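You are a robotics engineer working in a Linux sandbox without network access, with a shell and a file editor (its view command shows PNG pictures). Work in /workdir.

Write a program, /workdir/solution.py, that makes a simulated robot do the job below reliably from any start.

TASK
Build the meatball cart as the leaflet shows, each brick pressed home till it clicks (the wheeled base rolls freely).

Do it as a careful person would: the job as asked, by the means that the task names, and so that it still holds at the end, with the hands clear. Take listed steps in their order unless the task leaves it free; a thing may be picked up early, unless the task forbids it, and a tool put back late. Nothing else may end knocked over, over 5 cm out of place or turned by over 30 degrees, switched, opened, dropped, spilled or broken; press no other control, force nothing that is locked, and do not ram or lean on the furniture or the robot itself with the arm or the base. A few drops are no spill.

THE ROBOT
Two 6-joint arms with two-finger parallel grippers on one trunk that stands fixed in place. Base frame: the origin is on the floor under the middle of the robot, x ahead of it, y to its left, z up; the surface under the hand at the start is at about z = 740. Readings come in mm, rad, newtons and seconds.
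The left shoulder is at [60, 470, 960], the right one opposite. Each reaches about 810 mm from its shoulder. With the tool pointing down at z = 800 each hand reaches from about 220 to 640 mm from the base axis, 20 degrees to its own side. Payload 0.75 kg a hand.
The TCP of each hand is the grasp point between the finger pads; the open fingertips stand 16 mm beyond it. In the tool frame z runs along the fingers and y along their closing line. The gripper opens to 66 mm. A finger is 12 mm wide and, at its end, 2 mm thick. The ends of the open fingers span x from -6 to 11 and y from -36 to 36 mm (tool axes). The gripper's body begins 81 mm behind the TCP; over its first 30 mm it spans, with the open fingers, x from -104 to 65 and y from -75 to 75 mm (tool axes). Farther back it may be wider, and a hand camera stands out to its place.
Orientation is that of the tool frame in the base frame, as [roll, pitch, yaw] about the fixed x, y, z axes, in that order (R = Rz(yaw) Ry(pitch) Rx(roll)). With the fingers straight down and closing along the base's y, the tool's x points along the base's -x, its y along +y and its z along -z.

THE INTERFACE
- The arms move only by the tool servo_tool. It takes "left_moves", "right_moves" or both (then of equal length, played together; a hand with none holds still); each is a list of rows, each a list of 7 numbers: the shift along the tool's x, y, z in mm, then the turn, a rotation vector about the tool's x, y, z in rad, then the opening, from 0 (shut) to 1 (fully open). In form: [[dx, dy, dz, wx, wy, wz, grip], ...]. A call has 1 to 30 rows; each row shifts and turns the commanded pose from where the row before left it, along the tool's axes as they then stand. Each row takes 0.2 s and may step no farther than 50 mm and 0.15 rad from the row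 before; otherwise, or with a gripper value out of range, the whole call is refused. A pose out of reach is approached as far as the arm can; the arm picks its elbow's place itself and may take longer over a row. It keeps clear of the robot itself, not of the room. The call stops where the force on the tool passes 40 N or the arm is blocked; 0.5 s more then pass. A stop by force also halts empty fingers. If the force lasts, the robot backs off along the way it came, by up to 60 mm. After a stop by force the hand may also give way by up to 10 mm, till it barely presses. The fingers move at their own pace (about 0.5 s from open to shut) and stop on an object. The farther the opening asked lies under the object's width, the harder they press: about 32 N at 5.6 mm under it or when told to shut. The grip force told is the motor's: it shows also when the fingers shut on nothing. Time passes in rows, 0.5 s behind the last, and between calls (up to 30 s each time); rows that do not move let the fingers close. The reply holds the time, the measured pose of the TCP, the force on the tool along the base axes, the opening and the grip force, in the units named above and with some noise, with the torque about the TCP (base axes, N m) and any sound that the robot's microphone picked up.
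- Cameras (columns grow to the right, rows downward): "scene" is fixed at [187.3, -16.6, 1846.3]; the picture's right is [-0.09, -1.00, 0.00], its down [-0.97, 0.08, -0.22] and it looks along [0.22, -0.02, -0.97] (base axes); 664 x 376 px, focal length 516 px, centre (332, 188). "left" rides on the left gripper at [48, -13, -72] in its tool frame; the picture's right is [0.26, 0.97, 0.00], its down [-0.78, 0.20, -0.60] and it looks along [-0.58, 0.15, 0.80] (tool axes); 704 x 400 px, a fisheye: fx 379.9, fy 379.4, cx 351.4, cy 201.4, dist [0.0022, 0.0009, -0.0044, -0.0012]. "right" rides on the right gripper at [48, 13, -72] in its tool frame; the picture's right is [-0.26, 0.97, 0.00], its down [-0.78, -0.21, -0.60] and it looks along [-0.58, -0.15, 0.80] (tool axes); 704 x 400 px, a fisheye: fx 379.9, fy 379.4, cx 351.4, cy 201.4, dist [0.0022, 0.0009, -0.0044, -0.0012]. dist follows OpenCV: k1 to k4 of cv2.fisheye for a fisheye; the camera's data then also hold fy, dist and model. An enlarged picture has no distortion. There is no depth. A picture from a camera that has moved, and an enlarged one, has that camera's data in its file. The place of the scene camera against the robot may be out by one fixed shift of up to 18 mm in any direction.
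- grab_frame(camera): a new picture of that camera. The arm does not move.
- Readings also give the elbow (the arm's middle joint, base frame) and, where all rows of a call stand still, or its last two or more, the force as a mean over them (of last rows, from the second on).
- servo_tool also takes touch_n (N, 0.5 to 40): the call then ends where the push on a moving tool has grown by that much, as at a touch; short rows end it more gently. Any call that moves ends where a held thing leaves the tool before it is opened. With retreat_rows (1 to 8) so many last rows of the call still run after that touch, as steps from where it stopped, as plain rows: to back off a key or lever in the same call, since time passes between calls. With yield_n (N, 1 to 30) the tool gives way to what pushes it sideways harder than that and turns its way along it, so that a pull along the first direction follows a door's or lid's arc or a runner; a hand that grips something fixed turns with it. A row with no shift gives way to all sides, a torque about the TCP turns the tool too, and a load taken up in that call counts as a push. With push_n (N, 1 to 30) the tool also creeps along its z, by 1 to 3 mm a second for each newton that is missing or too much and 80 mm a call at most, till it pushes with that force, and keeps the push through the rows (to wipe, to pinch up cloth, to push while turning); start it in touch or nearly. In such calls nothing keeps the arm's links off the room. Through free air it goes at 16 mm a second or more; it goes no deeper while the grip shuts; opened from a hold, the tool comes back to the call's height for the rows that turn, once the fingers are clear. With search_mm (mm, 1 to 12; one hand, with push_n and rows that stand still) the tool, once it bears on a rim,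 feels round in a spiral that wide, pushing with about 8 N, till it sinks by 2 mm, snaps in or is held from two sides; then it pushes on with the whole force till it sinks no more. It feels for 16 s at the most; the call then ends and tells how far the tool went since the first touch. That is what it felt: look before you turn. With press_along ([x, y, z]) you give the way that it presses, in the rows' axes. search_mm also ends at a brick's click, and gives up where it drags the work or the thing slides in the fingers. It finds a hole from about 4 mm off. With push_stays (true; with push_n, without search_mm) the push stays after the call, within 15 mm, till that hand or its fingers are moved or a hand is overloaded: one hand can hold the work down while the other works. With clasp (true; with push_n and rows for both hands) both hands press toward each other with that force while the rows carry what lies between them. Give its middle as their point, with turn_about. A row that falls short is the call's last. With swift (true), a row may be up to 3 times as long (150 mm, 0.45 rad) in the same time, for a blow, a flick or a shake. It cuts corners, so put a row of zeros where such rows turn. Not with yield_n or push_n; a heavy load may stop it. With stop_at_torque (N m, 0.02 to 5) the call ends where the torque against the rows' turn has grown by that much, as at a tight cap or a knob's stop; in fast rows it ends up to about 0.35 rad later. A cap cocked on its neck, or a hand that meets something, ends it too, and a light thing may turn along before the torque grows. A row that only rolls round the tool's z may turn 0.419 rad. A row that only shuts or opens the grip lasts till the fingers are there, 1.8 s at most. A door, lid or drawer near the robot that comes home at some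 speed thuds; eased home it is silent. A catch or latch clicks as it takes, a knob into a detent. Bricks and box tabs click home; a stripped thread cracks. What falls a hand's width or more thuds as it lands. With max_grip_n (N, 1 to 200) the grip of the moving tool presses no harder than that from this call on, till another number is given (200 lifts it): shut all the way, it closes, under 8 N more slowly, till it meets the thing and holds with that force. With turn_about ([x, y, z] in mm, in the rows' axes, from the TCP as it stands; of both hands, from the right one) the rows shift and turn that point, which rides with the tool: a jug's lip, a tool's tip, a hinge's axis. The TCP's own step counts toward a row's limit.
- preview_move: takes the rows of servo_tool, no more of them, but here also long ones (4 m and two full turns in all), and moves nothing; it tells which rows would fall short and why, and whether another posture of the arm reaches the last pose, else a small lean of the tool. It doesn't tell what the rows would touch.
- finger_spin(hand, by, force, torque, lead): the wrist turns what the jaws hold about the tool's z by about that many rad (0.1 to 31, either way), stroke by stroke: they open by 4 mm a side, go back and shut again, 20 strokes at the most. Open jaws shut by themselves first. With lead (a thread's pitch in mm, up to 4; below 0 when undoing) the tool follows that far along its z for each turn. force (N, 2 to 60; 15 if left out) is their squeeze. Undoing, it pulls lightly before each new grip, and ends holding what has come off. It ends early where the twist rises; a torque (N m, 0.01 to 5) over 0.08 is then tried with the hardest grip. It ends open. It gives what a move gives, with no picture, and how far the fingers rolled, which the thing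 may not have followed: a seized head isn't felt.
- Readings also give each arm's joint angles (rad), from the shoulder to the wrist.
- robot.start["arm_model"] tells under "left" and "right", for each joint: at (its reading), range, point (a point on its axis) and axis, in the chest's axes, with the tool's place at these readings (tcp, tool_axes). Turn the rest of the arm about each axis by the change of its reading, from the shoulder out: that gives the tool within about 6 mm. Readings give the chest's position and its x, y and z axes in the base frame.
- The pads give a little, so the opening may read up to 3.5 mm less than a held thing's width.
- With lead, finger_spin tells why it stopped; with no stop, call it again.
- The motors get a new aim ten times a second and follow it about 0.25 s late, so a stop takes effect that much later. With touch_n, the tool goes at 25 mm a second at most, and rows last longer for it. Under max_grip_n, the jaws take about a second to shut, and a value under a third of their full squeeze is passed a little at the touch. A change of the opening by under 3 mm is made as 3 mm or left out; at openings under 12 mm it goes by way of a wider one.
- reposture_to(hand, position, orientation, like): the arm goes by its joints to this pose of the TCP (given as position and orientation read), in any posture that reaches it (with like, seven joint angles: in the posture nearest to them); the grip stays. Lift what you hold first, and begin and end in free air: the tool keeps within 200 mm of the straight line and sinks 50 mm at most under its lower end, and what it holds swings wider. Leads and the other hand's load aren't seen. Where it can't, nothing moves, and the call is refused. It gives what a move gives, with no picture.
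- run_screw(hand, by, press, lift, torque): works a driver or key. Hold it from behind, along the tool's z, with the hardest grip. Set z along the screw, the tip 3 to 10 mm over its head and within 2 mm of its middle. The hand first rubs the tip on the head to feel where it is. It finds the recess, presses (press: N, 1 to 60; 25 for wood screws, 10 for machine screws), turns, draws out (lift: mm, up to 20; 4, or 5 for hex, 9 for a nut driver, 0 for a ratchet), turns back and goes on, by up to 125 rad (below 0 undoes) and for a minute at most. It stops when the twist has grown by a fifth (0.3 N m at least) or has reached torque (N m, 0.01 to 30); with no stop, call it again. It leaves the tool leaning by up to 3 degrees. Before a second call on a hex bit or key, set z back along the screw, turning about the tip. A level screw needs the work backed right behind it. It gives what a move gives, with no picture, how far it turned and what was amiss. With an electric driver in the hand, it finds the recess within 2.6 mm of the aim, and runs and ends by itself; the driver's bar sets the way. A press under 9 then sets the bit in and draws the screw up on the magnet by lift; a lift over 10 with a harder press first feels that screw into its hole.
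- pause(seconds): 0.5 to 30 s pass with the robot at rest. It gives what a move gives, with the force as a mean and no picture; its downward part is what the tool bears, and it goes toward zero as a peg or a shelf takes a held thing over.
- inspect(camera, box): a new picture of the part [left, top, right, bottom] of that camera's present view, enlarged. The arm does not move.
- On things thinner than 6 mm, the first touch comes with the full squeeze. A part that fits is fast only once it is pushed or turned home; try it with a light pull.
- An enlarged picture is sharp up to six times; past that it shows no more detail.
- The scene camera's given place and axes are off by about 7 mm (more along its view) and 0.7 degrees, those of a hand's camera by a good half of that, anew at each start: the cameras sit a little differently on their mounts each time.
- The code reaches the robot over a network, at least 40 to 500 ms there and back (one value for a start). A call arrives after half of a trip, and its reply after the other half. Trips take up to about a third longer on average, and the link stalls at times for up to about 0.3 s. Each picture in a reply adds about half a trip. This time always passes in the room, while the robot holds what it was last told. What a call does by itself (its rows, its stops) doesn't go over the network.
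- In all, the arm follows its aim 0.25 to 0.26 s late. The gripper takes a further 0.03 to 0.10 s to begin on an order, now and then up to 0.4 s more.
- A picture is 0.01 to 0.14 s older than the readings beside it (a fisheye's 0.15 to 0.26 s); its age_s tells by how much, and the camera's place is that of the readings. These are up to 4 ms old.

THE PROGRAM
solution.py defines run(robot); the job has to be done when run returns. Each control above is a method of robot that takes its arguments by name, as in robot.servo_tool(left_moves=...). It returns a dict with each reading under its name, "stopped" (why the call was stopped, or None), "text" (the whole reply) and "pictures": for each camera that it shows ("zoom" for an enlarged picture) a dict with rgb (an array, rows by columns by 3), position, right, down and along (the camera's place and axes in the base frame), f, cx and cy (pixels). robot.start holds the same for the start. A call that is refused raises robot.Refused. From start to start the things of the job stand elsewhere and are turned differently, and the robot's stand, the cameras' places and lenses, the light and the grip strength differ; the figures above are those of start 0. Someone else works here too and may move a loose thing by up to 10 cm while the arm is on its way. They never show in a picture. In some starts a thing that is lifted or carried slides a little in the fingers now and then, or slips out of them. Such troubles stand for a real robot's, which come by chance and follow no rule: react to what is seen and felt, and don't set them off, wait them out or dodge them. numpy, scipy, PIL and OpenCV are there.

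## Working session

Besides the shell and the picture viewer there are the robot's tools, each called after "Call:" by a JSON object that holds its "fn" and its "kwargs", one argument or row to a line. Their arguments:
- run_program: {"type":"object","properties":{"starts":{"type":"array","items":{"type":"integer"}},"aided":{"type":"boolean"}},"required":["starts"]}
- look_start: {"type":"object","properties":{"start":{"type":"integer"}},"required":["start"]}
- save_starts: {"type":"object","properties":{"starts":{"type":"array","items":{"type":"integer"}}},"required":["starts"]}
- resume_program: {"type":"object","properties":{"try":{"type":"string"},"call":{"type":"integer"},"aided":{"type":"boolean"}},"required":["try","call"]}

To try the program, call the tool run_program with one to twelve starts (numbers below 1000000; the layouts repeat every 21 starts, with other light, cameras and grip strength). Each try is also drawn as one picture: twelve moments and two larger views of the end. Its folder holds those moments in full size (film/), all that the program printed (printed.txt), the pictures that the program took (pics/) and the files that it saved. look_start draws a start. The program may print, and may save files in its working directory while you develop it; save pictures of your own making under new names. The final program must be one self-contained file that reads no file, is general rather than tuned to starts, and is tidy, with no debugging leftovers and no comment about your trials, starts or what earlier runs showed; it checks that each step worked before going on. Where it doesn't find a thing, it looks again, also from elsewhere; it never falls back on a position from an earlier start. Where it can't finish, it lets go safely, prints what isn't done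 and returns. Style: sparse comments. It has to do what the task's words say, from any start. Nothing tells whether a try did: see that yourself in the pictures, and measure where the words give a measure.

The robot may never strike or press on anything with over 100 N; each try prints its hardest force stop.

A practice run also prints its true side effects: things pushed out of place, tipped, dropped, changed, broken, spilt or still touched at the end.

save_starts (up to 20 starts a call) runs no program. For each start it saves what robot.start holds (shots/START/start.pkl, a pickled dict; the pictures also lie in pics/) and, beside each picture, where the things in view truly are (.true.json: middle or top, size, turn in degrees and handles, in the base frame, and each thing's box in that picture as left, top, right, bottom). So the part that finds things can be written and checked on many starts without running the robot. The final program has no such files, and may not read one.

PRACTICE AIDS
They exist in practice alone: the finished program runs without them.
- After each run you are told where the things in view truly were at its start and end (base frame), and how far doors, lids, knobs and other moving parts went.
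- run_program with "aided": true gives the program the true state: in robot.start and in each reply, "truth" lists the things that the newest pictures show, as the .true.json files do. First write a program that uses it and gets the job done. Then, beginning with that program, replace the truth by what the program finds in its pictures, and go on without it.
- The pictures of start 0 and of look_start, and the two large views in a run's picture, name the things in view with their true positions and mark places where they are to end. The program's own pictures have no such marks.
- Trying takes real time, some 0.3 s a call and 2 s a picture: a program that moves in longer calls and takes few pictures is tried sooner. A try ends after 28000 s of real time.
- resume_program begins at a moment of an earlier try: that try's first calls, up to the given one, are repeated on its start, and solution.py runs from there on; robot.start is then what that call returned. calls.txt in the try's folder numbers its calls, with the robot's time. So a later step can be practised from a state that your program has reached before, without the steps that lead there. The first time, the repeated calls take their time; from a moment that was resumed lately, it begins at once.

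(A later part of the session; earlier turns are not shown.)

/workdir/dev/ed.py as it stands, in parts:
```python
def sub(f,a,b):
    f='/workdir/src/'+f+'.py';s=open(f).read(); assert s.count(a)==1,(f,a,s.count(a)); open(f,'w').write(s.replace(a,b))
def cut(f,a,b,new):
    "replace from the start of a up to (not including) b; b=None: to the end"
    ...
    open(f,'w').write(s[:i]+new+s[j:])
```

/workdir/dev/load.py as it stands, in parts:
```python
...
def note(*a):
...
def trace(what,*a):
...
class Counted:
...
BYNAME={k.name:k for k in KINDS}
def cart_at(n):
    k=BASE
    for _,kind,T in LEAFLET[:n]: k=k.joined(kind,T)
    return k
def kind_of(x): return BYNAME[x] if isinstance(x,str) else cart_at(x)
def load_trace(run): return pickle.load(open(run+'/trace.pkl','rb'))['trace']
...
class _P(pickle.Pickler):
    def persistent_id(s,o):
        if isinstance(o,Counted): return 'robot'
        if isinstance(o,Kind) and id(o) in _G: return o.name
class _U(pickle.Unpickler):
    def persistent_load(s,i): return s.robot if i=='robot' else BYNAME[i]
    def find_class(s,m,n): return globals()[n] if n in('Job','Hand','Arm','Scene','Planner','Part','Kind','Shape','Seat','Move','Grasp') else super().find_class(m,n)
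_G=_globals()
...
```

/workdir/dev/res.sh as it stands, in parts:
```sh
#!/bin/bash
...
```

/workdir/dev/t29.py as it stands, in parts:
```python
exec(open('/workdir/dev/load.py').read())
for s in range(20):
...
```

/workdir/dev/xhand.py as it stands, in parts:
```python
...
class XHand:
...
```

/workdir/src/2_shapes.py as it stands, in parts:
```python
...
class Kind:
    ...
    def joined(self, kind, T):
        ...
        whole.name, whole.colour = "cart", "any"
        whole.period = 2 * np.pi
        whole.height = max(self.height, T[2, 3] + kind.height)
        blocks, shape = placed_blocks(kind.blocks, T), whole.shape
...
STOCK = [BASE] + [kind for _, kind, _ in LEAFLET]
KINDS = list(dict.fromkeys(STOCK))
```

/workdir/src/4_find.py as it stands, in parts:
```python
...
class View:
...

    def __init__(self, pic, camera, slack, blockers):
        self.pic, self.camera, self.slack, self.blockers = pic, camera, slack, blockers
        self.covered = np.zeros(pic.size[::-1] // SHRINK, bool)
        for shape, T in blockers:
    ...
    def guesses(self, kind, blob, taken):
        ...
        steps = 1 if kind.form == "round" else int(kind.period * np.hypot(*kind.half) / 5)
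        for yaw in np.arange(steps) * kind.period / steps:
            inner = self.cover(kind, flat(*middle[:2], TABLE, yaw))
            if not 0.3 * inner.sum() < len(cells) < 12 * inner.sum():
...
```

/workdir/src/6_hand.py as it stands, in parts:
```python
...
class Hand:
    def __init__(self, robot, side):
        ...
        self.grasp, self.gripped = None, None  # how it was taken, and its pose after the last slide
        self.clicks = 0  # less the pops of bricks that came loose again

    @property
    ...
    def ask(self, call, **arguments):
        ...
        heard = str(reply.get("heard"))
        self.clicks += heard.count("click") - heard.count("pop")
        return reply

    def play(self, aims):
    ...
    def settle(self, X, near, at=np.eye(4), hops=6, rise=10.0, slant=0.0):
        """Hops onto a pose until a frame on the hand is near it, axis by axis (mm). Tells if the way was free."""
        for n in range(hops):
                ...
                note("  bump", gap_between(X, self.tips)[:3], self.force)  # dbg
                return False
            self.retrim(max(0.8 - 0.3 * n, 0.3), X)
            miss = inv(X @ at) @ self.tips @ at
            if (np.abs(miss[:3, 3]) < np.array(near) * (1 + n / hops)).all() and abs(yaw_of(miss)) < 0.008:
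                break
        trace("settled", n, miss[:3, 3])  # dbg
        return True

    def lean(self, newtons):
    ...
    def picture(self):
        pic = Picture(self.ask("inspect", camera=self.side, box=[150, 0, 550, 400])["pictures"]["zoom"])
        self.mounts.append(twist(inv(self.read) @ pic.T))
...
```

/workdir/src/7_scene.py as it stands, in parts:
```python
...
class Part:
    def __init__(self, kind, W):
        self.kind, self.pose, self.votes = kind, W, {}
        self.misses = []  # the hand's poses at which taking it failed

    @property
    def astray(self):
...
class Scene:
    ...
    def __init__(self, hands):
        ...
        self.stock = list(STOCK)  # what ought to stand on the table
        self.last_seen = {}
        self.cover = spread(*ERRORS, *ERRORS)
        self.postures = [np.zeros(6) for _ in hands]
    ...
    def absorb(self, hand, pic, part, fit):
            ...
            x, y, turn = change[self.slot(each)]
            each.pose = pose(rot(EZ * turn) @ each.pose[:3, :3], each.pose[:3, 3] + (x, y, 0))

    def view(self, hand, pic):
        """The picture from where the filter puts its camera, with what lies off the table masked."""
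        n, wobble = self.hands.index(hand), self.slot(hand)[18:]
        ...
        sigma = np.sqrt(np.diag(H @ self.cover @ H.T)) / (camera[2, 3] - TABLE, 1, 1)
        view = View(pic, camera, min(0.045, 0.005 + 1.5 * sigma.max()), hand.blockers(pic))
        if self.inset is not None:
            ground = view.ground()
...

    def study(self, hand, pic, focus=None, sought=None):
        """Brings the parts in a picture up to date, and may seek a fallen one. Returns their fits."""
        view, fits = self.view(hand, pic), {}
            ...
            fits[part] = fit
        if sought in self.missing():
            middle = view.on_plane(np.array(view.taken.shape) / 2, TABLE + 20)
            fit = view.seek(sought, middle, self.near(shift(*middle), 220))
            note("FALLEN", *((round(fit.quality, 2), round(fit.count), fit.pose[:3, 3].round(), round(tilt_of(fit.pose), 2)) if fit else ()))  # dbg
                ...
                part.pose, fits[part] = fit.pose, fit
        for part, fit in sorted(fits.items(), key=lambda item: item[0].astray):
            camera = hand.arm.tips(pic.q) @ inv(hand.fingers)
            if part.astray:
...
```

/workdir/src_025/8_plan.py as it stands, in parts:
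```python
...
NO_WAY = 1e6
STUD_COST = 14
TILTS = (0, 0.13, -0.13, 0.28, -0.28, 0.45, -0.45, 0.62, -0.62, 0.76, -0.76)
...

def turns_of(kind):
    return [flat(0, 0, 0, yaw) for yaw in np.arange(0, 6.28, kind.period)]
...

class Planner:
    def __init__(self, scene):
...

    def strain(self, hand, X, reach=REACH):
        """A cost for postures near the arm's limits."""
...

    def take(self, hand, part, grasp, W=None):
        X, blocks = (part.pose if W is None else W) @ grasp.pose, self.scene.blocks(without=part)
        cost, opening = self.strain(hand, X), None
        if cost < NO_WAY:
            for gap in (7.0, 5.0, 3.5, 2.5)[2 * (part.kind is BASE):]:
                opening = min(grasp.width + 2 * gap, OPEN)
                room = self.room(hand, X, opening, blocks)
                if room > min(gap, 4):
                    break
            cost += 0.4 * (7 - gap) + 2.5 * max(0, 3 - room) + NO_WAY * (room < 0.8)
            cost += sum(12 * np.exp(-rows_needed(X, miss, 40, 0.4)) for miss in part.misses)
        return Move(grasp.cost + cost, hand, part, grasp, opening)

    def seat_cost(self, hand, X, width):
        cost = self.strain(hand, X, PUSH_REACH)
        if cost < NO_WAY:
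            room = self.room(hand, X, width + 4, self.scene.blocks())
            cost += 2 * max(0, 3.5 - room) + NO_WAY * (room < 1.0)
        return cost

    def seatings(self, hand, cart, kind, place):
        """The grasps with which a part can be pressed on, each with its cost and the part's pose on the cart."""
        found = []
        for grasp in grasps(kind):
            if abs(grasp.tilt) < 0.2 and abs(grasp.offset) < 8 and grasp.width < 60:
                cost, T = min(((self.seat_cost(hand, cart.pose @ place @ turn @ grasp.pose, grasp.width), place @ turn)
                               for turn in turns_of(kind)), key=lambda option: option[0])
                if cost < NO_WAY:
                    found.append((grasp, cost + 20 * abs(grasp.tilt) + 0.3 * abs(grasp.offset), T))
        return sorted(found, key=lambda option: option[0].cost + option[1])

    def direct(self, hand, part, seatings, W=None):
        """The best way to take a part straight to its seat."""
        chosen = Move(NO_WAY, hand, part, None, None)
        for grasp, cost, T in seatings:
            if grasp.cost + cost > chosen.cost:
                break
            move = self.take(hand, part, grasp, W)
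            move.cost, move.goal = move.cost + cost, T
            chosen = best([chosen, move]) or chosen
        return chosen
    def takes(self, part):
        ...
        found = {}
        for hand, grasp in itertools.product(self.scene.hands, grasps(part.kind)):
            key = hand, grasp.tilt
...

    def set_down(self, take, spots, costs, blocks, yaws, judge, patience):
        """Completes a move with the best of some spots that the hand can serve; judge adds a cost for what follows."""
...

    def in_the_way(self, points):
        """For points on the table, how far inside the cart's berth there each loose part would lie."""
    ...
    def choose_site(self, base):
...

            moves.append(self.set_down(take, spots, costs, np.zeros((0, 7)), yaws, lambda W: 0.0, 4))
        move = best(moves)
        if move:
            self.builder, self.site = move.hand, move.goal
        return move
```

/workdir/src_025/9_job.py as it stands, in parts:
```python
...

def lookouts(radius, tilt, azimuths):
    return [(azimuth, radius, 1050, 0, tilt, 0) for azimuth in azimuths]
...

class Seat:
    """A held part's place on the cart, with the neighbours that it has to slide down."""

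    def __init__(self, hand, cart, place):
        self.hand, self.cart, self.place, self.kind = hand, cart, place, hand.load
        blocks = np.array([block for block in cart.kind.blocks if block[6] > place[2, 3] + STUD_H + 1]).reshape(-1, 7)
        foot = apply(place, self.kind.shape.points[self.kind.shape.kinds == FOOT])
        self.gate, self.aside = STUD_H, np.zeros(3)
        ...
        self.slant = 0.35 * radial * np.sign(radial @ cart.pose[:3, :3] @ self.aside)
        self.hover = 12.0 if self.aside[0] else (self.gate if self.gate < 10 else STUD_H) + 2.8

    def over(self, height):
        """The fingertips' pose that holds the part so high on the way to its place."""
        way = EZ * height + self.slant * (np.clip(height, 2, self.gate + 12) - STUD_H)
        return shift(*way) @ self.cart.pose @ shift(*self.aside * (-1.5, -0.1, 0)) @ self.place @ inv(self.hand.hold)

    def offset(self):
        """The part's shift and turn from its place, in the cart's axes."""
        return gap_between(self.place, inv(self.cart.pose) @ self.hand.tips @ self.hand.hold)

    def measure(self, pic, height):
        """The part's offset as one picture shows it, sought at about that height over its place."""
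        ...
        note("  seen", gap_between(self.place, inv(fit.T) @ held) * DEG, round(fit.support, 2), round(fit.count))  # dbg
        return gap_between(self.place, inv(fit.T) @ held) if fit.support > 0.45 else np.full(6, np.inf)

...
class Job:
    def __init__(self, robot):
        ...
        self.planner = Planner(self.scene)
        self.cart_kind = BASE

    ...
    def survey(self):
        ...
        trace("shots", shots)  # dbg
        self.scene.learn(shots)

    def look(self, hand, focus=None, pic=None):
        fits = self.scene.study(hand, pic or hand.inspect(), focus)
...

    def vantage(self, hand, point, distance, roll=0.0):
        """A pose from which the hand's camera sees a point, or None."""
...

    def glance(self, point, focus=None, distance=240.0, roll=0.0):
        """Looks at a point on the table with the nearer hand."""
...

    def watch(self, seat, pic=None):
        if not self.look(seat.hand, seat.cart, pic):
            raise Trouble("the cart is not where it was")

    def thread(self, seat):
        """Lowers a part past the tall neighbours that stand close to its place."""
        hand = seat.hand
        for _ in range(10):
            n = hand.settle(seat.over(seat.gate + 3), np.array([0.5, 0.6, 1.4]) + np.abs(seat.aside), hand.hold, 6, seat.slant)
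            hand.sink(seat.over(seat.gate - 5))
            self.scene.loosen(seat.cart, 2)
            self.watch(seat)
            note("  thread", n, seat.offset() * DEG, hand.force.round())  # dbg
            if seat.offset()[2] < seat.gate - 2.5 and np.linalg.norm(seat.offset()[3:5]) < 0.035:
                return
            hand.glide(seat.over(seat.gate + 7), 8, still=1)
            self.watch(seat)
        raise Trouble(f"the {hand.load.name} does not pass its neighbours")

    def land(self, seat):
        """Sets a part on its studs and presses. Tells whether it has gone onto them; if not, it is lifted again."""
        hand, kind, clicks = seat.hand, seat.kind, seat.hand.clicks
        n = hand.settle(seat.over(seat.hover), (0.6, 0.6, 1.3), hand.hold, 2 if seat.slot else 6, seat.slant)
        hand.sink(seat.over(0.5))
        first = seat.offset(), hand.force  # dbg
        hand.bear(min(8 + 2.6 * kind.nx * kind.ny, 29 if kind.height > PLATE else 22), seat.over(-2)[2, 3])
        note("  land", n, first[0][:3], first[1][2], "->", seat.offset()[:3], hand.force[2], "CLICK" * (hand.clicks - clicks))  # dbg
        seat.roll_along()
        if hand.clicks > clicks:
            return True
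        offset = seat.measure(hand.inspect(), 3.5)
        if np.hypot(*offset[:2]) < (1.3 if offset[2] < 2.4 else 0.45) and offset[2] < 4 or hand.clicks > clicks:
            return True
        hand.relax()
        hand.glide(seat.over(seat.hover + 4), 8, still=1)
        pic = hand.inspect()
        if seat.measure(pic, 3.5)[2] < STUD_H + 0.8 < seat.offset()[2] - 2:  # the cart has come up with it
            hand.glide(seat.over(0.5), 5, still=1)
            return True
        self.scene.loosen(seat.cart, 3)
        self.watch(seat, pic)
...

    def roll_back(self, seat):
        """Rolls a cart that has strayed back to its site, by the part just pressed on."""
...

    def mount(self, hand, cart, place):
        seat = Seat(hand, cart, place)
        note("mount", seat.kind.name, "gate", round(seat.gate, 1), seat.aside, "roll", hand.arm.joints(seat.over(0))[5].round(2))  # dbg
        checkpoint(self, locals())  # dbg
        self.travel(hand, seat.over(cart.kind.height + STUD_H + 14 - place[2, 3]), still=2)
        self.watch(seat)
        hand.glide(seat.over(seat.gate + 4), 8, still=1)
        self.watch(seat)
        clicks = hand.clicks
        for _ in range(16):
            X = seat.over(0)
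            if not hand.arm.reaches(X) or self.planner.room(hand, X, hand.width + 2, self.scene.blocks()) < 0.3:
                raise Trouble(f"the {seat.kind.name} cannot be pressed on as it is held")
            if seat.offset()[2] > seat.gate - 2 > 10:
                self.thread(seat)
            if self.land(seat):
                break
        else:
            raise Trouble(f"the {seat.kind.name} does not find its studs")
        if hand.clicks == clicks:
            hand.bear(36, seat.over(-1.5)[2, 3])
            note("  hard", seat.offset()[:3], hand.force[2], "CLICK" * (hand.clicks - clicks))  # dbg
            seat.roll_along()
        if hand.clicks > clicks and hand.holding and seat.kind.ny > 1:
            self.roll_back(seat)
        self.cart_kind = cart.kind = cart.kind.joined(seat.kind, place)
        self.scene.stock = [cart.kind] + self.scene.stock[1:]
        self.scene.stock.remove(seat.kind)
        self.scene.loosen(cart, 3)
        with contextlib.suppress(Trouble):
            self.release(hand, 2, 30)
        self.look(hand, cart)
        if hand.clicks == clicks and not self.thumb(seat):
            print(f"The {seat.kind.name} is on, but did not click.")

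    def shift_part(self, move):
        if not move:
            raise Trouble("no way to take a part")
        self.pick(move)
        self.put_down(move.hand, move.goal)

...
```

```bash
cd /workdir && cat > /tmp/e1.py <<'E'
import sys; sys.path.insert(0,'/workdir/dev')
from ed import *
# shapes
sub('2_shapes','''        whole.period = 2 * np.pi
''','')
sub('2_shapes','''KINDS = list(dict.fromkeys(STOCK))''','''KINDS = list(dict.fromkeys(STOCK))


@functools.cache
def cart_with(count):
    """The cart when so many of the leaflet's parts are on it."""
    return cart_with(count - 1).joined(*LEAFLET[count - 1][1:]) if count else BASE''')
# find
sub('4_find','''    def __init__(self, pic, camera, slack, blockers):
        self.pic, self.camera, self.slack, self.blockers = pic, camera, slack, blockers
''','''    def __init__(self, pic, camera, slack, blockers, heading):
        self.pic, self.camera, self.slack, self.blockers = pic, camera, slack, blockers
        self.heading = heading  # of the cart, whose two ends look much alike
''')
sub('4_find','''        for yaw in np.arange(steps) * kind.period / steps:
''','''        for yaw in self.heading + (np.arange(steps) / steps - 0.5) * kind.period:
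''')
# scene
sub('7_scene','''        self.misses = []  # the hand's poses at which taking it failed
''','''        self.misses = []  # the hand's poses at which taking it failed
        self.unseen = False
''')
sub('7_scene','''        self.last_seen = {}
''','''        self.last_seen, self.heading = {}, 0.0
''')
sub('7_scene','''hand.blockers(pic))
        if self.inset''','''hand.blockers(pic), self.heading)
        if self.inset''')
sub('7_scene','''each.pose[:3, 3] + (x, y, 0))
''','''each.pose[:3, 3] + (x, y, 0))
        if part.kind.form == "base":
            self.heading = yaw_of(part.pose)
''')
sub('7_scene','''            middle = view.on_plane(np.array(view.taken.shape) / 2, TABLE + 20)
            fit = view.seek''','''            stray = max(blobs(swell(view.colour[sought.colour] & ~view.taken, -2)), key=np.sum, default=view.wood)
            middle = view.on_plane(np.argwhere(stray).mean(0)[::-1], TABLE + 20) if around is None else around
            fit = view.seek''')
sub('7_scene','''        if sought in self.missing():
''','''        if sought in self.missing() and sought.form != "base":
''')
sub('7_scene','''    def study(self, hand, pic, focus=None, sought=None):
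        """Brings the parts in a picture up to date, and may seek a fallen one. Returns their fits."""''','''    def study(self, hand, pic, focus=None, sought=None, around=None):
        """Brings the parts in a picture up to date, and may seek a fallen one around a point. Returns their fits."""''')
sub('7_scene','''        for part, fit in sorted(fits.items(), key=lambda item: item[0].astray):
''','''        if focus:
            focus.unseen = True
        for part, fit in sorted(fits.items(), key=lambda item: item[0].astray):
            part.unseen = False
''')
# hand
sub('6_hand','''        self.clicks = 0  # less the pops of bricks that came loose again
''','''        self.clicks, self.pops = 0, 0  # bricks heard to go home, and to come loose
        self.pic = None
''')
sub('6_hand','''        self.clicks += heard.count("click") - heard.count("pop")
''','''        self.clicks += heard.count("click")
        self.pops += heard.count("pop")
''')
sub('6_hand','''axis by axis (mm). Tells if the way was free."""''','''axis by axis (mm), or something is in the way."""''')
sub('6_hand','''                return False
            self.retrim''','''                return
            self.retrim''')
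sub('6_hand','''        trace("settled", n, miss[:3, 3])  # dbg
        return True
''','''        trace("settled", n, miss[:3, 3])  # dbg
''')
sub('6_hand','''        pic = Picture(self.ask(''','''        pic = self.pic = Picture(self.ask(''')
# plan
cut('8_plan','STUD_COST = 14','def turns_of','''TILTS = (0, 0.13, -0.13, 0.28, -0.28, 0.45, -0.45, 0.62, -0.62, 0.76, -0.76, 0.9, -0.9)


class Grasp:
    """The fingertips' pose in a part's frame, the width between them, and how awkward that is."""

    def __init__(self, T, width, offset=0.0, cost=0.0, spins=False, on_studs=False):
        self.pose, self.width, self.offset, self.spins, self.on_studs = T, width, offset, spins or on_studs, on_studs
        self.tilt = round(np.arctan2(T[2, 0], -T[2, 2]), 2)
        self.cost = cost + 0.3 * abs(offset) + 7 * abs(self.tilt)
        self.gaps = [7.0, 5.0, 3.5, 2.5]  # how far each finger may stand off before it shuts


def leaning(offset, height, tilt):
    return pose(rot(EY * tilt) @ DOWN, (offset, 0, height))


def faces(kind):
    """The yaws at which the fingers can shut on a part, with its half sizes along and between them."""
    for yaw in np.arange(0, 6.28, np.pi / 8 if kind.form == "round" else np.pi / 2):
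        length, side = kind.half if abs(np.cos(yaw)) > 0.5 else kind.half[::-1]
        if side < 32:
            yield yaw, length, side


def body_grasps(kind):
    for yaw, length, side in faces(kind):
        by_lip = kind is SLOPE and side > length
        most = {"round": 2, "slope": 4}.get(kind.form, length - 5)
        overlaps = (7,) if kind is BASE else (13, 9.5, 6.5) if kind.form != "slope" and kind.height > PLATE else (13,)
        for offset, overlap, tilt in itertools.product((0, 2, -2, 4, -4, 6, -6, 12, -12, 20, -20), overlaps, TILTS):
            if abs(offset) <= most:
                height = max(0 if by_lip else kind.height - overlap, 0.8 + 5 * abs(np.sin(tilt)))
                cost = 0.35 * (13 - overlap) + 6 * (side > 30) + 2 * (side > length) + 14 * by_lip
                yield Grasp(flat(0, 0, 0, yaw) @ leaning(offset, height, tilt), 2 * side, offset, cost, kind.form == "round")


def stud_grasps(kind):
    """Across two studs, for a part that lies far out or is hemmed in."""
    studs = np.array([block for block in kind.blocks if block[3] == STUD_R])
    for (a, b), tilt in itertools.product(itertools.permutations(studs[:, :2], 2), TILTS):
        middle, width = (a + b) / 2, round(np.hypot(*(b - a)) + 2 * STUD_R, 1)
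        if np.hypot(*middle) < 9 and width < 58:
            offset, frame = np.clip(-8 * tilt, -3.8, 3.8), flat(*middle, kind.height, np.arctan2(*(b - a)[::-1]) + np.pi / 2)
            grasp = Grasp(frame @ leaning(offset, 0.5 + 5 * abs(np.sin(tilt)), tilt), width, offset,
                          14 + np.hypot(*middle) / 4, on_studs=True)
            grasp.gaps = list(itertools.takewhile(
                lambda gap: block_gaps(apply(grasp.pose, hand_points(width + 2 * gap)), studs).min() > 0.8, (2.5, 3.5)))[::-1]
            if grasp.gaps:
                yield grasp


@functools.cache
def grasps(kind):
    return sorted([*body_grasps(kind), *stud_grasps(kind)], key=lambda grasp: grasp.cost)


@functools.cache
def tumbles(kind):
    """Grasps from every side, for a part that has fallen over."""
    found = []
    for (yaw, length, side), angle, depth in itertools.product(faces(kind), np.arange(-15, 17) * np.pi / 16, (3, 0, -3, -6)):
        middle = 2.5 if kind is SLOPE and side > length else kind.height / 2
        T = flat(0, 0, middle, yaw) @ leaning(0, 0, angle) @ shift(z=depth)
        if abs(angle) > 1 or T[2, 3] > 0.8 + 5 * abs(np.sin(angle)):
            found.append(Grasp(T, 2 * side, 0, 4 - depth / 2 + 6 * (side > 30), kind.form == "round"))
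    return found


''')
cut('8_plan','class Planner:','    def strain','''def headroom(X, opening):
    """How far the hand stays over the table; the fingertips may touch it."""
    points = hand_points(round(min(opening, OPEN), 1))
    heights = apply(X, points)[:, 2] - TABLE
    return heights[points[:, 2] < -20].min() - 5 if heights.min() > -0.5 else -1.0


class Planner:
    def __init__(self, scene):
        self.scene = scene
        self.builder, self.site = None, None

    def room(self, X, opening, blocks):
        """How far the open hand stays from everything at a pose."""
        return min(self.scene.clearance(apply(X, hand_points(round(min(opening, OPEN), 1))), blocks), headroom(X, opening))

''')
cut('8_plan','    def take(self','    def direct','''    def take(self, hand, part, grasp, W=None):
        X, opening = (part.pose if W is None else W) @ grasp.pose, None
        cost = self.strain(hand, X) + 10 * abs(X[2, 1]) if X[2, 2] < -0.4 and abs(X[2, 1]) < 0.7 else NO_WAY
        if cost < NO_WAY:
            blocks = self.scene.blocks(without=part)
            for gap in grasp.gaps:
                opening = min(grasp.width + 2 * gap, OPEN)
                room = self.room(X, opening, blocks)
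                if room > min(gap, 4):
                    break
            cost += 0.4 * (7 - gap) + 2.5 * max(0, 3 - room) + NO_WAY * (room < 0.8)
            cost += sum(12 * np.exp(-rows_needed(X, miss, 40, 0.4)) for miss in part.misses)
        return Move(grasp.cost + cost, hand, part, grasp, opening)

    def seat_cost(self, hand, X, width):
        cost = self.strain(hand, X, PUSH_REACH)
        if cost < NO_WAY:
            room = self.room(X, width + 4, self.scene.blocks())
            cost += 2 * max(0, 3.5 - room) + NO_WAY * (room < 1.0)
        return cost

    def seatings(self, hand, cart, kind, place):
        """The grasps with which a part can be pressed on, each with its cost and the part's pose on the cart."""
        found, blindness = [], {}

        def cost_of(grasp, T):
            cost = self.seat_cost(hand, cart.pose @ T @ grasp.pose, grasp.width)
            yaw = round(yaw_of(T @ grasp.pose @ pose(DOWN)) * 8 / np.pi) % 16
            if cost < NO_WAY and yaw not in blindness:
                blockers = [(finger_shape(grasp.width), hand.fingers), (kind.shape, hand.fingers @ inv(grasp.pose))]
                edges = visible_edges(hand.pic, cart.kind.shape, hand.fingers @ inv(shift(z=8) @ T @ grasp.pose), blockers)
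                blindness[yaw] = 8 * np.exp(-(edges[2] <= HOLE).sum() / 100)
            return cost + blindness.get(yaw, 0)

        for grasp in grasps(kind):
            if abs(grasp.tilt) < 0.2 and abs(grasp.offset) < 8 and grasp.cost < 14 and grasp.width < 60:
                cost, T = min(((cost_of(grasp, place @ turn), place @ turn) for turn in turns_of(kind)),
                              key=lambda option: option[0])
                if cost < NO_WAY:
                    found.append((grasp, cost + 20 * abs(grasp.tilt) + 0.3 * abs(grasp.offset), T))
        return sorted(found, key=lambda option: option[0].cost + option[1])

    def thumb_pose(self, hand, cart, spot):
        """The pose on the cart of shut fingertips that press on a spot, or None."""
        poses = [flat(*spot, yaw) @ pose(DOWN) for yaw in np.arange(4) * np.pi / 2]
        costs = [self.seat_cost(hand, shift(z=STUD_H + 2) @ cart.pose @ T, 0) for T in poses]
        return poses[np.argmin(costs)] if min(costs) < NO_WAY else None

''')
sub('8_plan','''itertools.product(self.scene.hands, grasps(part.kind)):''','''itertools.product(self.scene.hands, grasps(part.kind) + (tumbles(part.kind) if part.astray else [])):''')
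cut('8_plan','    def set_down','    def in_the_way','''    def set_down(self, take, rest, spots, costs, blocks, yaws, judge, patience):
        """Completes a move with the best of some spots that the hand can serve; judge adds a cost for what follows."""
        hand, chosen, X = take.hand, None, shift(z=TABLE) @ rest @ take.grasp.pose
        if X[2, 2] > -0.3 or abs(X[2, 1]) > 0.3 or headroom(X, take.grasp.width + 10) < 3:
            return None
        left = distances(spots, hand.arm.shoulder) < REACH + 5 + 215 * np.hypot(*X[:2, 2])
        while patience >= 0 and left.any():
            n = np.flatnonzero(left)[costs[left].argmin()]
            if costs[n] >= NO_WAY or chosen and take.cost + costs[n] + 1.5 > chosen.cost:
                break
            goals, before = [flat(*spots[n], yaw) @ rest for yaw in yaws(spots[n])], patience
            strains = [self.strain(hand, W @ take.grasp.pose) for W in goals]
            for m in np.argsort(strains)[:3 + 9 * (rest[2, 2] < 0.99)]:
                W = goals[m] @ take.grasp.pose
                if strains[m] < NO_WAY and self.scene.clearance(apply(W, hand_points(round(take.grasp.width + 10, 1))), blocks) > 6:
                    patience -= 1
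                    move = copy.copy(take)
                    move.cost, move.goal = take.cost + costs[n] + strains[m] + judge(goals[m]), goals[m]
                    chosen = best([move, chosen or move])
            left &= distances(spots, spots[n]) > (1 if patience < before else 15)
        return chosen

    def transfer(self, part, judge=lambda W: 0.0, avoid=(), takes=None, rests=(np.eye(4),)):
        """A move that brings a part to a free spot within the building hand's reach, or at least nearer to it."""
        spots, inset, leaflet = self.spots()
        size = max(distances(apply(rest, part.kind.corners), 0).max() for rest in rests)
        others = [other for other in self.scene.parts if other is not part]
        gaps = block_gaps(spots, np.array([other.blocks[0] for other in others]).reshape(-1, 7)).min(1, initial=500) - size
        radius = distances(spots, self.builder.arm.shoulder)
        costs = (excess(radius, 520) / 12 + excess(300, radius) / 10 + excess(45, gaps) / 5 + excess(80, inset - size) / 12
                 + distances(spots, part.pose[:3, 3]) / 200 + NO_WAY * ((gaps < 14) | (inset < size + 20) | (leaflet < size + 30)))
        berths = [self.site] + [other.pose for other in others if other.kind.name == "cart"]
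        for W, keep_off in [*((W, berth(part.kind)) for W in berths), *((W, 70) for W in avoid)]:
            spare = distances(spots, W[:3, 3]) - size - keep_off
            costs += excess(40, spare) / 10 + NO_WAY * (spare < 5)
        yaws, blocks = np.arange(12) * np.pi / 6, self.scene.blocks(without=part)
        return best(self.set_down(take, rest, spots, costs, blocks, lambda spot: yaws, judge, 8)
                    for take in (self.takes(part) if takes is None else takes) for rest in rests)

    def rescue(self, part, takes=None):
        """A move that sets a part upright on the table, or else lays it so that the next move can."""
        takes, kind = self.takes(part) if takes is None else takes, part.kind

        def facing(W):
            return 10 + 10 * W[:2, 2] @ unit((W[:3, 3] - self.builder.arm.shoulder)[:2])

        move = self.transfer(part, takes=takes)
        for angle in (1.3, np.pi / 2) if kind.height == PLATE else (np.pi / 2,):
            move = move or self.transfer(part, facing, takes=takes, rests=kind.sides(angle))
        return move

    def way_for(self, part):
        """A move that takes away a neighbour of a part that cannot be gripped."""
        neighbours = sorted(self.scene.near(part.pose, 150, part), key=lambda other: apart(other.pose, part.pose))
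        moves = (self.transfer(other, avoid=[part.pose]) for other in neighbours if other.kind.form != "base")
        return next(filter(None, moves), None)

''')
sub('8_plan','''self.set_down(take, spots, costs, np.zeros((0, 7)), yaws, lambda W: 0.0, 4))
        move = best(moves)
        if move:
            self.builder, self.site = move.hand, move.goal
        return move''','''self.set_down(take, np.eye(4), spots, costs, np.zeros((0, 7)), yaws, lambda W: 0.0, 4))
        move = best(moves)
        self.builder = move.hand if move else self.scene.hands[int(base.pose[1, 3] < 0)]
        self.site = move.goal if move else base.pose
        return move''')
E
python3 /tmp/e1.py && python3 -c "exec(open('/workdir/dev/load.py').read())
import time
for k in KINDS:
    t=time.time();g=grasps(k);print(k.name,len(g),sum(x.on_studs for x in g),sorted({(x.width) for x in g if x.on_studs}),len(tumbles(k)),round(time.time()-t,1))"
```

```text
wheeled base 522 236 [25.4, 32.0, 45.2, 57.4] 256 0.5
blue 2x4 brick 1602 198 [25.4, 32.0, 45.2, 57.4] 512 0.2
white 1x4 brick 1196 104 [25.4, 41.4, 57.4] 512 0.1
green round brick 2028 156 [25.4, 32.0] 2048 0.2
yellow 3x4 plate 802 282 [25.4, 32.0, 41.4, 45.2, 54.7, 57.4] 436 0.2
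grey round brick 2028 156 [25.4, 32.0] 2048 0.2
black 2x2 plate 520 156 [25.4, 32.0] 436 0.1
white round brick 2028 156 [25.4, 32.0] 2048 0.1
orange 2x2 brick 1248 156 [25.4, 32.0] 512 0.1
red 1x1 round brick 1872 0 [] 2048 0.1
brown 1x1 round brick 1872 0 [] 2048 0.1
window frame 1196 104 [25.4, 41.4, 57.4] 512 0.1
red 2x8 plate 450 164 [25.4, 32.0, 57.4] 218 0.2
white 2x2 brick 1248 156 [25.4, 32.0] 512 0.1
red sloped brick 260 0 [] 470 0.0
yellow round brick 2028 156 [25.4, 32.0] 2048 0.1
```

```bash
cd /workdir && cat > /tmp/e2.py <<'E'
import sys; sys.path.insert(0,'/workdir/dev')
from ed import *
sub('8_plan','studs).min() > 0.8, (2.5','studs).min() > 1.2, (2.5')
sub('9_job','''class Seat:
''','''class Stuck(Exception):
    """The job cannot go on."""


class Seat:
''')
sub('9_job','''        self.hand, self.cart, self.place, self.kind = hand, cart, place, hand.load
''','''        self.hand, self.cart, self.place, self.kind = hand, cart, place, hand.load
        self.hold, self.clicks = hand.hold, hand.clicks
''')
sub('9_job','''        self.hover = 12.0 if self.aside[0] else (self.gate if self.gate < 10 else STUD_H) + 2.8
''','''        self.hover = 12.0 if self.aside[0] else (self.gate if self.gate < 10 else STUD_H) + 2.8
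        # The windows stand outside the axles, where a hard push tips the cart.
        self.light_push = min(8 + 2.6 * self.kind.nx * self.kind.ny, 13 if self.kind is WINDOW else 29 if self.kind.height > PLATE else 22)
        self.hard_push = 24 if self.kind is WINDOW else 36

    @property
    def clicked(self):
        return self.hand.clicks > self.clicks
''')
sub('9_job','''    def measure(self, pic, height):''','''    def measure(self, pic, height, support):''')
sub('9_job','''if fit.support > 0.45 else np.full''','''if fit.support > support else np.full''')
cut('9_job','        self.cart_kind = BASE','    def lookout','''        self.built = 0  # how many of the leaflet's parts are on the cart
        self.despaired = set()  # kinds that a search has not found

    @property
    def loose(self):
        """How many of the parts on the cart have still to click."""
        return self.built - sum(hand.clicks - hand.pops for hand in self.hands)

    def set_built(self, cart, count):
        self.built, cart.kind = count, cart_with(count)
        self.scene.stock = [cart.kind] + STOCK[count + 1:]

''')
sub('9_job','''        self.scene.learn(shots)
''','''        self.scene.learn(shots)
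        return True
''')
cut('9_job','    def look(self','    def vantage','''    def look(self, hand, focus=None, pic=None, **search):
        fits = self.scene.study(hand, pic or hand.inspect(), focus, **search)
        note("  look", focus.kind.name if focus else "", (round(fits[focus].support, 2), round(fits[focus].count)) if focus in fits else "not seen" if focus else "")  # dbg
        return focus in fits

''')
cut('9_job','    def glance','    def watch','''    def glance(self, point, roll, **search):
        """Looks at a point with the nearer hand."""
        for hand in sorted(self.hands, key=lambda hand: np.linalg.norm(point - hand.arm.shoulder)):
            X = self.vantage(hand, point, 240, roll)
            if X is not None:
                hand.grip = OPEN
                self.travel(hand, X, still=2)
                self.look(hand, **search)
                return

    def confirm(self, part):
        """Looks from other sides for a part that did not show, and forgets it if it still does not."""
        for roll in (0.0, 1.2, -1.2):
            if part in self.scene.parts and part.unseen:
                self.glance(part.pose[:3, 3], roll, focus=part)
        if part in self.scene.parts and part.unseen:
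            self.scene.remove(part)

    def search(self, kind):
        """Looks for a missing part round where it was last, then over the whole table."""
        scene = self.scene
        if kind in scene.last_seen:
            middle = level(scene.last_seen[kind])[:3, 3] + 20 * EZ
            ring = [(middle + 110 * way, 0.0) for way in circle(5)]
            for point, roll in [(middle, 0.0), (middle, 1.3), (middle, -1.3), *ring]:
                if kind in scene.missing():
                    self.glance(point, roll, sought=kind, around=point)
        for place, hand in itertools.product(SECOND_LOOKS + SURVEY, self.hands):
            if kind in scene.missing():
                self.travel(hand, self.lookout(hand, place), still=2)
                self.look(hand, sought=kind)
        if kind in scene.missing():
            self.despaired.add(kind)

    def locate(self, *needed):
        """Accounts for all parts. Returns those of the kinds needed."""
        scene = self.scene
        for part in list(scene.parts):
            self.confirm(part)
        for kind in scene.missing():
            if kind not in self.despaired or kind in needed and not scene.of_kind(kind):
                self.search(kind)
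        for kind in needed:
            if not scene.of_kind(kind):
                raise Stuck(f"the {kind.name} is nowhere to be seen")
        return [scene.of_kind(kind) for kind in needed]

    def rise_over(self, part, X):
        """How far to lift the hand from a part, so that its camera sees the part well."""
        return max(TABLE + 55 - X[2, 3], part.blocks[:, 6].max() + 7 - X[2, 3], 24)

    def pick(self, move):
        hand, part, grasp, planned = move.hand, move.part, move.grasp, move.part.pose
        note("pick", part.kind.name, hand.side, part.pose[:2, 3].round(), "cost", round(move.cost), "tilt", grasp.tilt, "off", grasp.offset, "z", grasp.pose[2, 3].round(1), "open", move.opening, "STUDS" * grasp.on_studs, "ASTRAY" * int(part.astray))  # dbg
        hand.grip = move.opening
        part.misses.append(planned @ grasp.pose)
        self.travel(hand, shift(z=self.rise_over(part, planned @ grasp.pose)) @ planned @ grasp.pose, still=2)
        if not self.look(hand, part):
            raise Trouble(f"the {part.kind.name} was not where it had been")
        if apart(planned, part.pose) > 15 or self.planner.take(hand, part, grasp).cost >= NO_WAY:
            raise Trouble(f"the {part.kind.name} needs another grip")
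        self.straddle(hand, part, grasp)
        part.unseen = True
        hand.close_on(part.kind, part.pose, grasp)
        self.scene.remove(part)
        note("  shut", hand.opening, hand.reply[hand.side + "_grip_force"])  # dbg
        hand.glide(shift(z=20) @ hand.tips, still=1)
        self.look(hand)

    def straddle(self, hand, part, grasp):
        """Lowers the open fingers round a part."""
        gap, X = (hand.grip - grasp.width) / 2, part.pose @ grasp.pose
        up, corner = unit(EZ - X[2, 1] * X[:3, 1]), 5 * abs(X[2, 0])
        upright = pose(X[:3, :3].T @ np.c_[np.cross(X[:3, 1], up), X[:3, 1], up])
        above = max(((apply(part.pose, part.kind.corners) - X[:3, 3]) @ up).max() + 3 + corner / 2, 5)
        grounded = int(grasp.on_studs or X[2, 3] < TABLE + 1 + corner)
        near = (0.8, 0.8, 1.5) if grasp.on_studs else (1.5, 0.25 + 0.2 * gap, 1.5)

        def goal(height, across=0.0):
            return shift(*up * (height - grounded)) @ part.pose @ grasp.pose @ shift(0, across)

        for across in (0, 0, 0.8, -0.8, 1.6, -1.6):
            if gap < 4 or hand.tips[2, 3] < goal(above)[2, 3]:
                hand.glide(goal(above), still=1)
                if not self.look(hand, part):
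                    break
                hand.settle(goal(above, across), near, upright)
                hand.sink(goal(0, across))
            else:
                hand.glide(goal(0), 8, still=1)
            for n in range(5):
                x, y, z = (inv(goal(0, across) @ upright) @ hand.tips @ upright)[:3, 3]
                note("  at", np.array([x, y, z]), hand.force.round())  # dbg
                if z > 3.5 and (hand.force[2] > 7 or n or gap < 4):
                    break
                if abs(x) < 1.5 + n / 2 and abs(y) < 2.5 and -1 - n / 4 - grounded < z < 1.8 + n / 4:
                    return
                hand.retrim(0.7, shift(z=z * (hand.force[2] > 8)) @ goal(0, across))
                hand.sink(goal(0, across), 8)
        raise Trouble(f"the fingers do not get round the {part.kind.name}")

    def release(self, hand, gap, rise):
        hand.load = None
        hand.relax()
        hand.set_grip(min(hand.grasp.width + 2 * min(gap, hand.grasp.gaps[0]), OPEN))
        hand.glide(shift(z=rise) @ hand.tips, 8, still=1)

    def put_down(self, hand, W):
        kind = hand.load
        note("put", kind.name, W[:2, 3].round(), round(tilt_of(W), 2))  # dbg
        self.travel(hand, shift(z=25) @ W @ inv(hand.hold), still=2)
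        hand.refit(hand.picture())
        self.look(hand, pic=hand.pic)
        if self.scene.clearance(apply(W, np.vstack([kind.sole, kind.bulk[0]])), self.scene.blocks()) < 3:
            raise Trouble(f"the place for the {kind.name} is taken")
        hand.glide(shift(z=-2) @ W @ inv(hand.hold), 8)
        part = self.scene.add(kind, hand.tips @ hand.hold)
        note("  down", gap_between(hand.tips @ hand.hold, W) * DEG, hand.force)  # dbg
        if tilt_of(W) > 0.1:
            part.pose = settled(kind, hand.tips @ hand.hold)
        part.unseen = True
        self.release(hand, 3.5, self.rise_over(part, hand.tips))
        self.look(hand, part)

''')
cut('9_job','    def watch','    def roll_back','''    def watch(self, seat, pic=None):
        if not self.look(seat.hand, seat.cart, pic):
            raise Trouble("the cart is not where it was")
        if np.linalg.norm(gap_between(seat.hold, seat.hand.hold)[3:]) > 0.1:
            raise Trouble(f"the {seat.kind.name} has turned in the fingers")

    def thread(self, seat):
        """Lowers a part past the tall neighbours that stand close to its place."""
        hand = seat.hand
        for _ in range(10):
            hand.settle(seat.over(seat.gate + 3), np.array([0.5, 0.6, 1.4]) + np.abs(seat.aside), hand.hold, slant=seat.slant)
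            hand.sink(seat.over(seat.gate - 5))
            self.scene.loosen(seat.cart, 2)
            self.watch(seat)
            note("  thread", seat.offset() * DEG, hand.force.round())  # dbg
            if seat.offset()[2] < seat.gate - 2.5 and np.linalg.norm(seat.offset()[3:5]) < 0.035:
                return
            hand.glide(seat.over(seat.gate + 7), 8, still=1)
            self.watch(seat)
        raise Trouble(f"the {seat.kind.name} does not pass its neighbours")

    def land(self, seat):
        """Sets a part on its studs and presses. Tells whether it has gone onto them; if not, it is lifted again."""
        hand, hops, rise = (seat.hand, 2, 4) if seat.slot else (seat.hand, 6, 10)
        hand.settle(seat.over(seat.hover), (0.6, 0.6, 1.3), hand.hold, hops, rise, seat.slant)
        if seat.offset()[2] > seat.gate - 3 > seat.hover:  # it has come down on a neighbour
            hand.glide(seat.over(seat.gate + 7), 8, still=1)
            self.watch(seat)
            return False
        hand.sink(seat.over(0.5))
        first = seat.offset(), hand.force  # dbg
        if not seat.clicked:
            hand.bear(seat.light_push, seat.over(-2)[2, 3])
        note("  land", first[0][:3], first[1][2], "->", seat.offset()[:3], hand.force[2], "CLICK" * seat.clicked)  # dbg
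        seat.roll_along()
        if seat.clicked:
            return True
        offset = seat.measure(hand.inspect(), 3.5, 0.45)
        if np.hypot(*offset[:2]) < (1.3 if offset[2] < 2.4 else 0.45) and offset[2] < 4 or seat.clicked:
            return True
        hand.relax()
        hand.glide(seat.over(seat.hover + 4), 8, still=1)
        offset = seat.measure(hand.inspect(), 3.5, 0.6)
        if np.hypot(*offset[:2]) < 0.8 and offset[2] < STUD_H < seat.offset()[2] - 3:  # the cart has come up with it
            hand.glide(seat.over(0.5), 5, still=1)
            return True
        self.scene.loosen(seat.cart, 3)
        self.watch(seat, hand.pic)
        return False

    def engage(self, seat):
        """Brings a held part onto its studs."""
        hand = seat.hand
        self.travel(hand, seat.over(seat.cart.kind.height + STUD_H + 14 - seat.place[2, 3]), still=2)
        self.watch(seat)
        hand.glide(seat.over(seat.gate + 4), 8, still=1)
        self.watch(seat)
        for _ in range(16):
            X = seat.over(0)
            if not hand.arm.reaches(X) or self.planner.room(X, hand.grasp.width + 2, self.scene.blocks()) < 0.3:
                raise Trouble(f"the {seat.kind.name} cannot be pressed on as it is held")
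            if seat.offset()[2] > seat.gate - 2 > 10:
                self.thread(seat)
            if self.land(seat):
                return
        raise Trouble(f"the {seat.kind.name} does not find its studs")

    def press(self, seat):
        """Presses till the part clicks, and then a little harder, so that it is right home."""
        hand = seat.hand
        if not seat.clicked:
            hand.bear(seat.hard_push, seat.over(-1.5)[2, 3])
            note("  hard", seat.offset()[:3], hand.force[2], "CLICK" * seat.clicked)  # dbg
        if seat.clicked and hand.holding:
            hand.bear(min(hand.force[2] + 4 * min(seat.kind.ny, 2), seat.hard_push, 30), seat.over(-4)[2, 3])
            note("  home", seat.offset()[:3], hand.force[2])  # dbg
        if hand.holding:
            seat.roll_along()

    def thumb(self, hand, cart, spot, blow):
        """Presses on a spot of the cart with the shut fingertips; the last push is harder by a blow (N)."""
        T, clicks = self.planner.thumb_pose(hand, cart, spot), hand.clicks
        if T is None or cart.unseen:
            return
        hand.grip = 0.0
        self.travel(hand, shift(z=STUD_H + 20) @ cart.pose @ T, still=3)
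        hand.settle(shift(z=STUD_H + 7) @ cart.pose @ T, (1.2, 1.2, 2))
        hand.sink(cart.pose @ T)
        floor = (cart.pose @ T)[2, 3] - 4
        hand.bear(38, floor)
        if hand.clicks > clicks:
            hand.bear(hand.force[2] + 6, floor)
        elif hand.force[2] > 20 and blow:
            hand.lean(blow)
        note("  thumb", spot, gap_between(cart.pose @ T, hand.tips)[:3], hand.force, "CLICK" * (hand.clicks - clicks))  # dbg
        hand.relax()
        hand.glide(shift(z=25) @ hand.tips, 8, still=1)
        self.scene.loosen(cart, 3)
        self.look(hand, cart)

    def secure(self, hand, cart, near):
        """Presses on the cart's parts, the nearest to a place first, till all that came loose have clicked again."""
        spots = [spot for _, kind, place in LEAFLET[:self.built] for spot in thumb_spots(kind, place)]
        for spot in sorted(spots, key=lambda spot: np.linalg.norm(spot - near[:3, 3])):
            if self.loose > 0:
                self.confirm(cart)
                self.thumb(hand, cart, spot, 0)

''')
sub('9_job','''class Stuck(''','''def thumb_spots(kind, place):
    """Where a part on the cart can be pressed without tipping the cart over an axle."""
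    offsets = {WINDOW: (), SLOPE: (-14,), ROOF: (0, -43, 43)}.get(kind, (0,))
    return [apply(place, (x, 0, kind.height)).clip((-43, -99, 0), (43, 99, 999)) for x in offsets]


class Stuck(''')
cut('9_job','    def mount',None,'''    def mount(self, hand, cart, place):
        seat, pops = Seat(hand, cart, place), hand.pops
        note("mount", seat.kind.name, "gate", round(seat.gate, 1), seat.aside, "roll", hand.arm.joints(seat.over(0))[5].round(2))  # dbg
        checkpoint(self, locals())  # dbg
        try:
            self.engage(seat)
        except Trouble:
            if not seat.clicked:
                raise
        self.press(seat)
        if seat.clicked and hand.holding and seat.kind.ny > 1:
            self.roll_back(seat)
        self.set_built(cart, self.built + 1)
        self.scene.loosen(cart, 3)
        with contextlib.suppress(Trouble):
            self.release(hand, 2, 30)
            self.look(hand, cart)
        for blow, spot in itertools.product((8, 15, 22), thumb_spots(seat.kind, place)):
            if not seat.clicked or seat.kind is COUNTER and blow == 8:
                with contextlib.suppress(Trouble):
                    self.thumb(hand, cart, spot, blow * (not seat.clicked))
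        if not seat.clicked:
            self.set_built(cart, self.built - 1)
            part = self.scene.add(seat.kind, cart.pose @ place)
            part.pose, part.unseen = shift(z=3) @ cart.pose @ place, True
            raise Trouble(f"the {seat.kind.name} did not click")
        if hand.pops > pops:
            self.secure(hand, cart, place)

    def shift_part(self, move):
        if not move:
            raise Trouble("there is no way to take a part")
        self.pick(move)
        self.put_down(move.hand, move.goal)

    def clearing(self, W, depth):
        """A move for a part that has fallen, or that lies deeper than that in the berth of a cart at W."""
        parts, inside = self.planner.in_the_way(W[None, :3, 3])
        order = sorted(zip(parts, inside[0]), key=lambda pair: -pair[1] - pair[0].pose[2, 3])
        return next(filter(None, (self.planner.rescue(part) for part, by in order
                                  if (part.astray or by > depth) and len(part.misses) < 4)), None)

    def set_up(self):
        """Brings the base to a place where one hand can reach all of it."""
        (base, *_), = self.locate(BASE)
        move = self.planner.choose_site(base)
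        first = self.clearing(move.goal, 0) if move else self.planner.rescue(base) or self.planner.way_for(base)
        self.shift_part(first or move)
        return not first

    def add(self, count):
        """Does the next thing towards a cart with that many parts on. Tells whether it has them."""
        if self.built >= count:
            return True
        planner, (_, kind, place) = self.planner, LEAFLET[self.built]
        (cart, *_), parts = self.locate(self.scene.stock[0], kind)
        move = self.clearing(cart.pose, 20)
        if move:
            return self.shift_part(move)
        for hand in sorted(self.hands, key=lambda hand: hand is not planner.builder):
            if seatings := planner.seatings(hand, cart, kind, place):
                planner.builder = hand
                break
        else:
            raise Stuck("the cart is out of reach")
        move = best(planner.direct(hand, part, seatings) for part in parts)
        if move:
            self.pick(move)
            self.mount(hand, cart, move.goal)
            return True

        def judge(part, W):
            return min(25.0, planner.direct(hand, part, seatings, W).cost - seatings[0][0].cost - seatings[0][1])

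        move = best(planner.transfer(part, functools.partial(judge, part)) for part in parts)
        self.shift_part(move or best(map(planner.way_for, parts)))

    def check(self):
        """Looks the cart over, and presses again if a part is still loose."""
        (cart, *_), = self.locate(self.scene.stock[0])
        self.secure(self.planner.builder, cart, shift(z=cart.kind.height))
        return True

    def stow(self, hand):
        """Sets a held part down on the nearest free spot, or else where it was taken."""
        part = Part(hand.load, level(hand.tips @ hand.hold))
        move = self.planner.rescue(part, [Move(0.0, hand, part, Grasp(inv(hand.hold), hand.grasp.width), None)])
        self.put_down(hand, move.goal if move else self.scene.last_seen[hand.load])

    def recover(self):
        """Gets both hands empty and into free air."""
        for hand in self.hands:
            if hand.load and not hand.holding:
                note("LOST", hand.load.name, hand.opening, hand.tips[:3, 3])  # dbg
                self.scene.last_seen[hand.load], hand.load = hand.tips, None
            if hand.grip == 0 and not hand.load:
                hand.set_grip(min(hand.opening + 6, OPEN))
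            if hand.tips[2, 3] < TABLE + 50:
                hand.glide(shift(z=45) @ hand.tips)
            if hand.load:
                self.stow(hand)

    def persist(self, action, *args):
        """Repeats an action till it says that it is done, with a fresh start after each trouble."""
        troubled, reason = False, "too many tries"
        for _ in range(20):
            try:
                if troubled:
                    self.recover()
                troubled = False
                if action(*args):
                    return
            except (Trouble, ValueError, cv2.error) as trouble:
                note("TROUBLE", trouble)  # dbg
                if not isinstance(trouble, Trouble): import traceback; note("BUG", traceback.format_exc())  # dbg
                troubled, reason = True, trouble
        raise Stuck(reason)

    def build(self):
        self.persist(self.survey)
        note("missing", [kind.name for kind in self.scene.missing()])  # dbg
        self.persist(self.set_up)
        self.assemble()

    def assemble(self):
        for count in range(self.built + 1, len(LEAFLET) + 1):
            checkpoint(self)  # dbg
            self.persist(self.add, count)
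            note("DONE", count - 1, STOCK[count].name, "loose", self.loose, "cpu", round(time.process_time()))  # dbg
        self.persist(self.check)

    def retire(self):
        """Lets go of everything and takes both hands away."""
        self.recover()
        for hand in self.hands:
            self.park(hand)
        return True

    def report(self):
        for step, kind, _ in LEAFLET[self.built:]:
            print(f"Not done: the {kind.name} of step {step}.")
        if self.loose > 0:
            print(f"Not done: {self.loose} of the parts came loose and did not click again.")
        elif self.built == len(LEAFLET):
            print("The cart is built, and every part has clicked.")


def run(robot):
    job = Job(robot)
    try:
        job.build()
    except Stuck as reason:
        print(f"Stopping: {reason}.")
    try:
        job.persist(job.retire)
    except Stuck as reason:
        print(f"Not done: the hands are not clear, as {reason}.")
    job.report()
''')
E
python3 /tmp/e2.py && cat > dev/sol_full.py <<'E'
exec(open('/workdir/dev/load.py').read())
RESUME=None
real_run=run
def hook(J,x): pass
#HOOK
def run(robot):
    try: main(Counted(robot))
    finally: save_trace(robot)
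def main(robot):
    if not RESUME: return real_run(robot)
    J,x=restore(robot,*RESUME)
    try:
        hook(J,x)
        once=[1];count=J.built+1
        if 'place' in x: J.persist(lambda:J.mount(x['hand'],x['cart'],x['place']) if once and once.pop() else J.add(count))
        J.assemble()
    except Stuck as e: print('Stopping',e)
    J.persist(J.retire);J.report()
E
python3 - <<'E'
s=open('/workdir/dev/load.py').read()
s=s.replace("""def cart_at(n):
    k=BASE
    for _,kind,T in LEAFLET[:n]: k=k.joined(kind,T)
    return k
""","cart_at=cart_with\n")
s=s.replace("""        if isinstance(o,Kind) and id(o) in _G: return o.name
""","""        if isinstance(o,Kind): return o.name if id(o) in _G else str(len(o.bulk)-5)
""").replace("else BYNAME[i]","else cart_with(int(i)) if i.isdigit() else BYNAME[i]")
s=s.replace("'Move','Grasp')","'Move','Grasp','Picture')")
open('/workdir/dev/load.py','w').write(s)
E
dev/res.sh; python3 -m pyflakes --version 2>&1 | head -1; python3 -c "
exec(open('/workdir/dev/load.py').read())
print([sum(x.on_studs for x in grasps(k)) for k in KINDS], [len(cart_with(n).bulk)-5 for n in (0,1,5,19)])
print(sorted({(g.width,g.tilt,tuple(g.gaps)) for g in grasps(BASE) if g.on_studs and g.tilt>=0}))"
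```

```text
python3.13: No module named pyflakes
[112, 140, 50, 156, 202, 156, 156, 156, 156, 0, 0, 50, 88, 156, 0, 156] [0, 1, 5, 19]
[(57.4, -0.0, (3.5, 2.5)), (57.4, 0.13, (3.5, 2.5)), (57.4, 0.28, (3.5, 2.5)), (57.4, 0.45, (3.5, 2.5)), (57.4, 0.62, (3.5, 2.5)), (57.4, 0.76, (3.5, 2.5)), (57.4, 0.9, (3.5, 2.5))]
```

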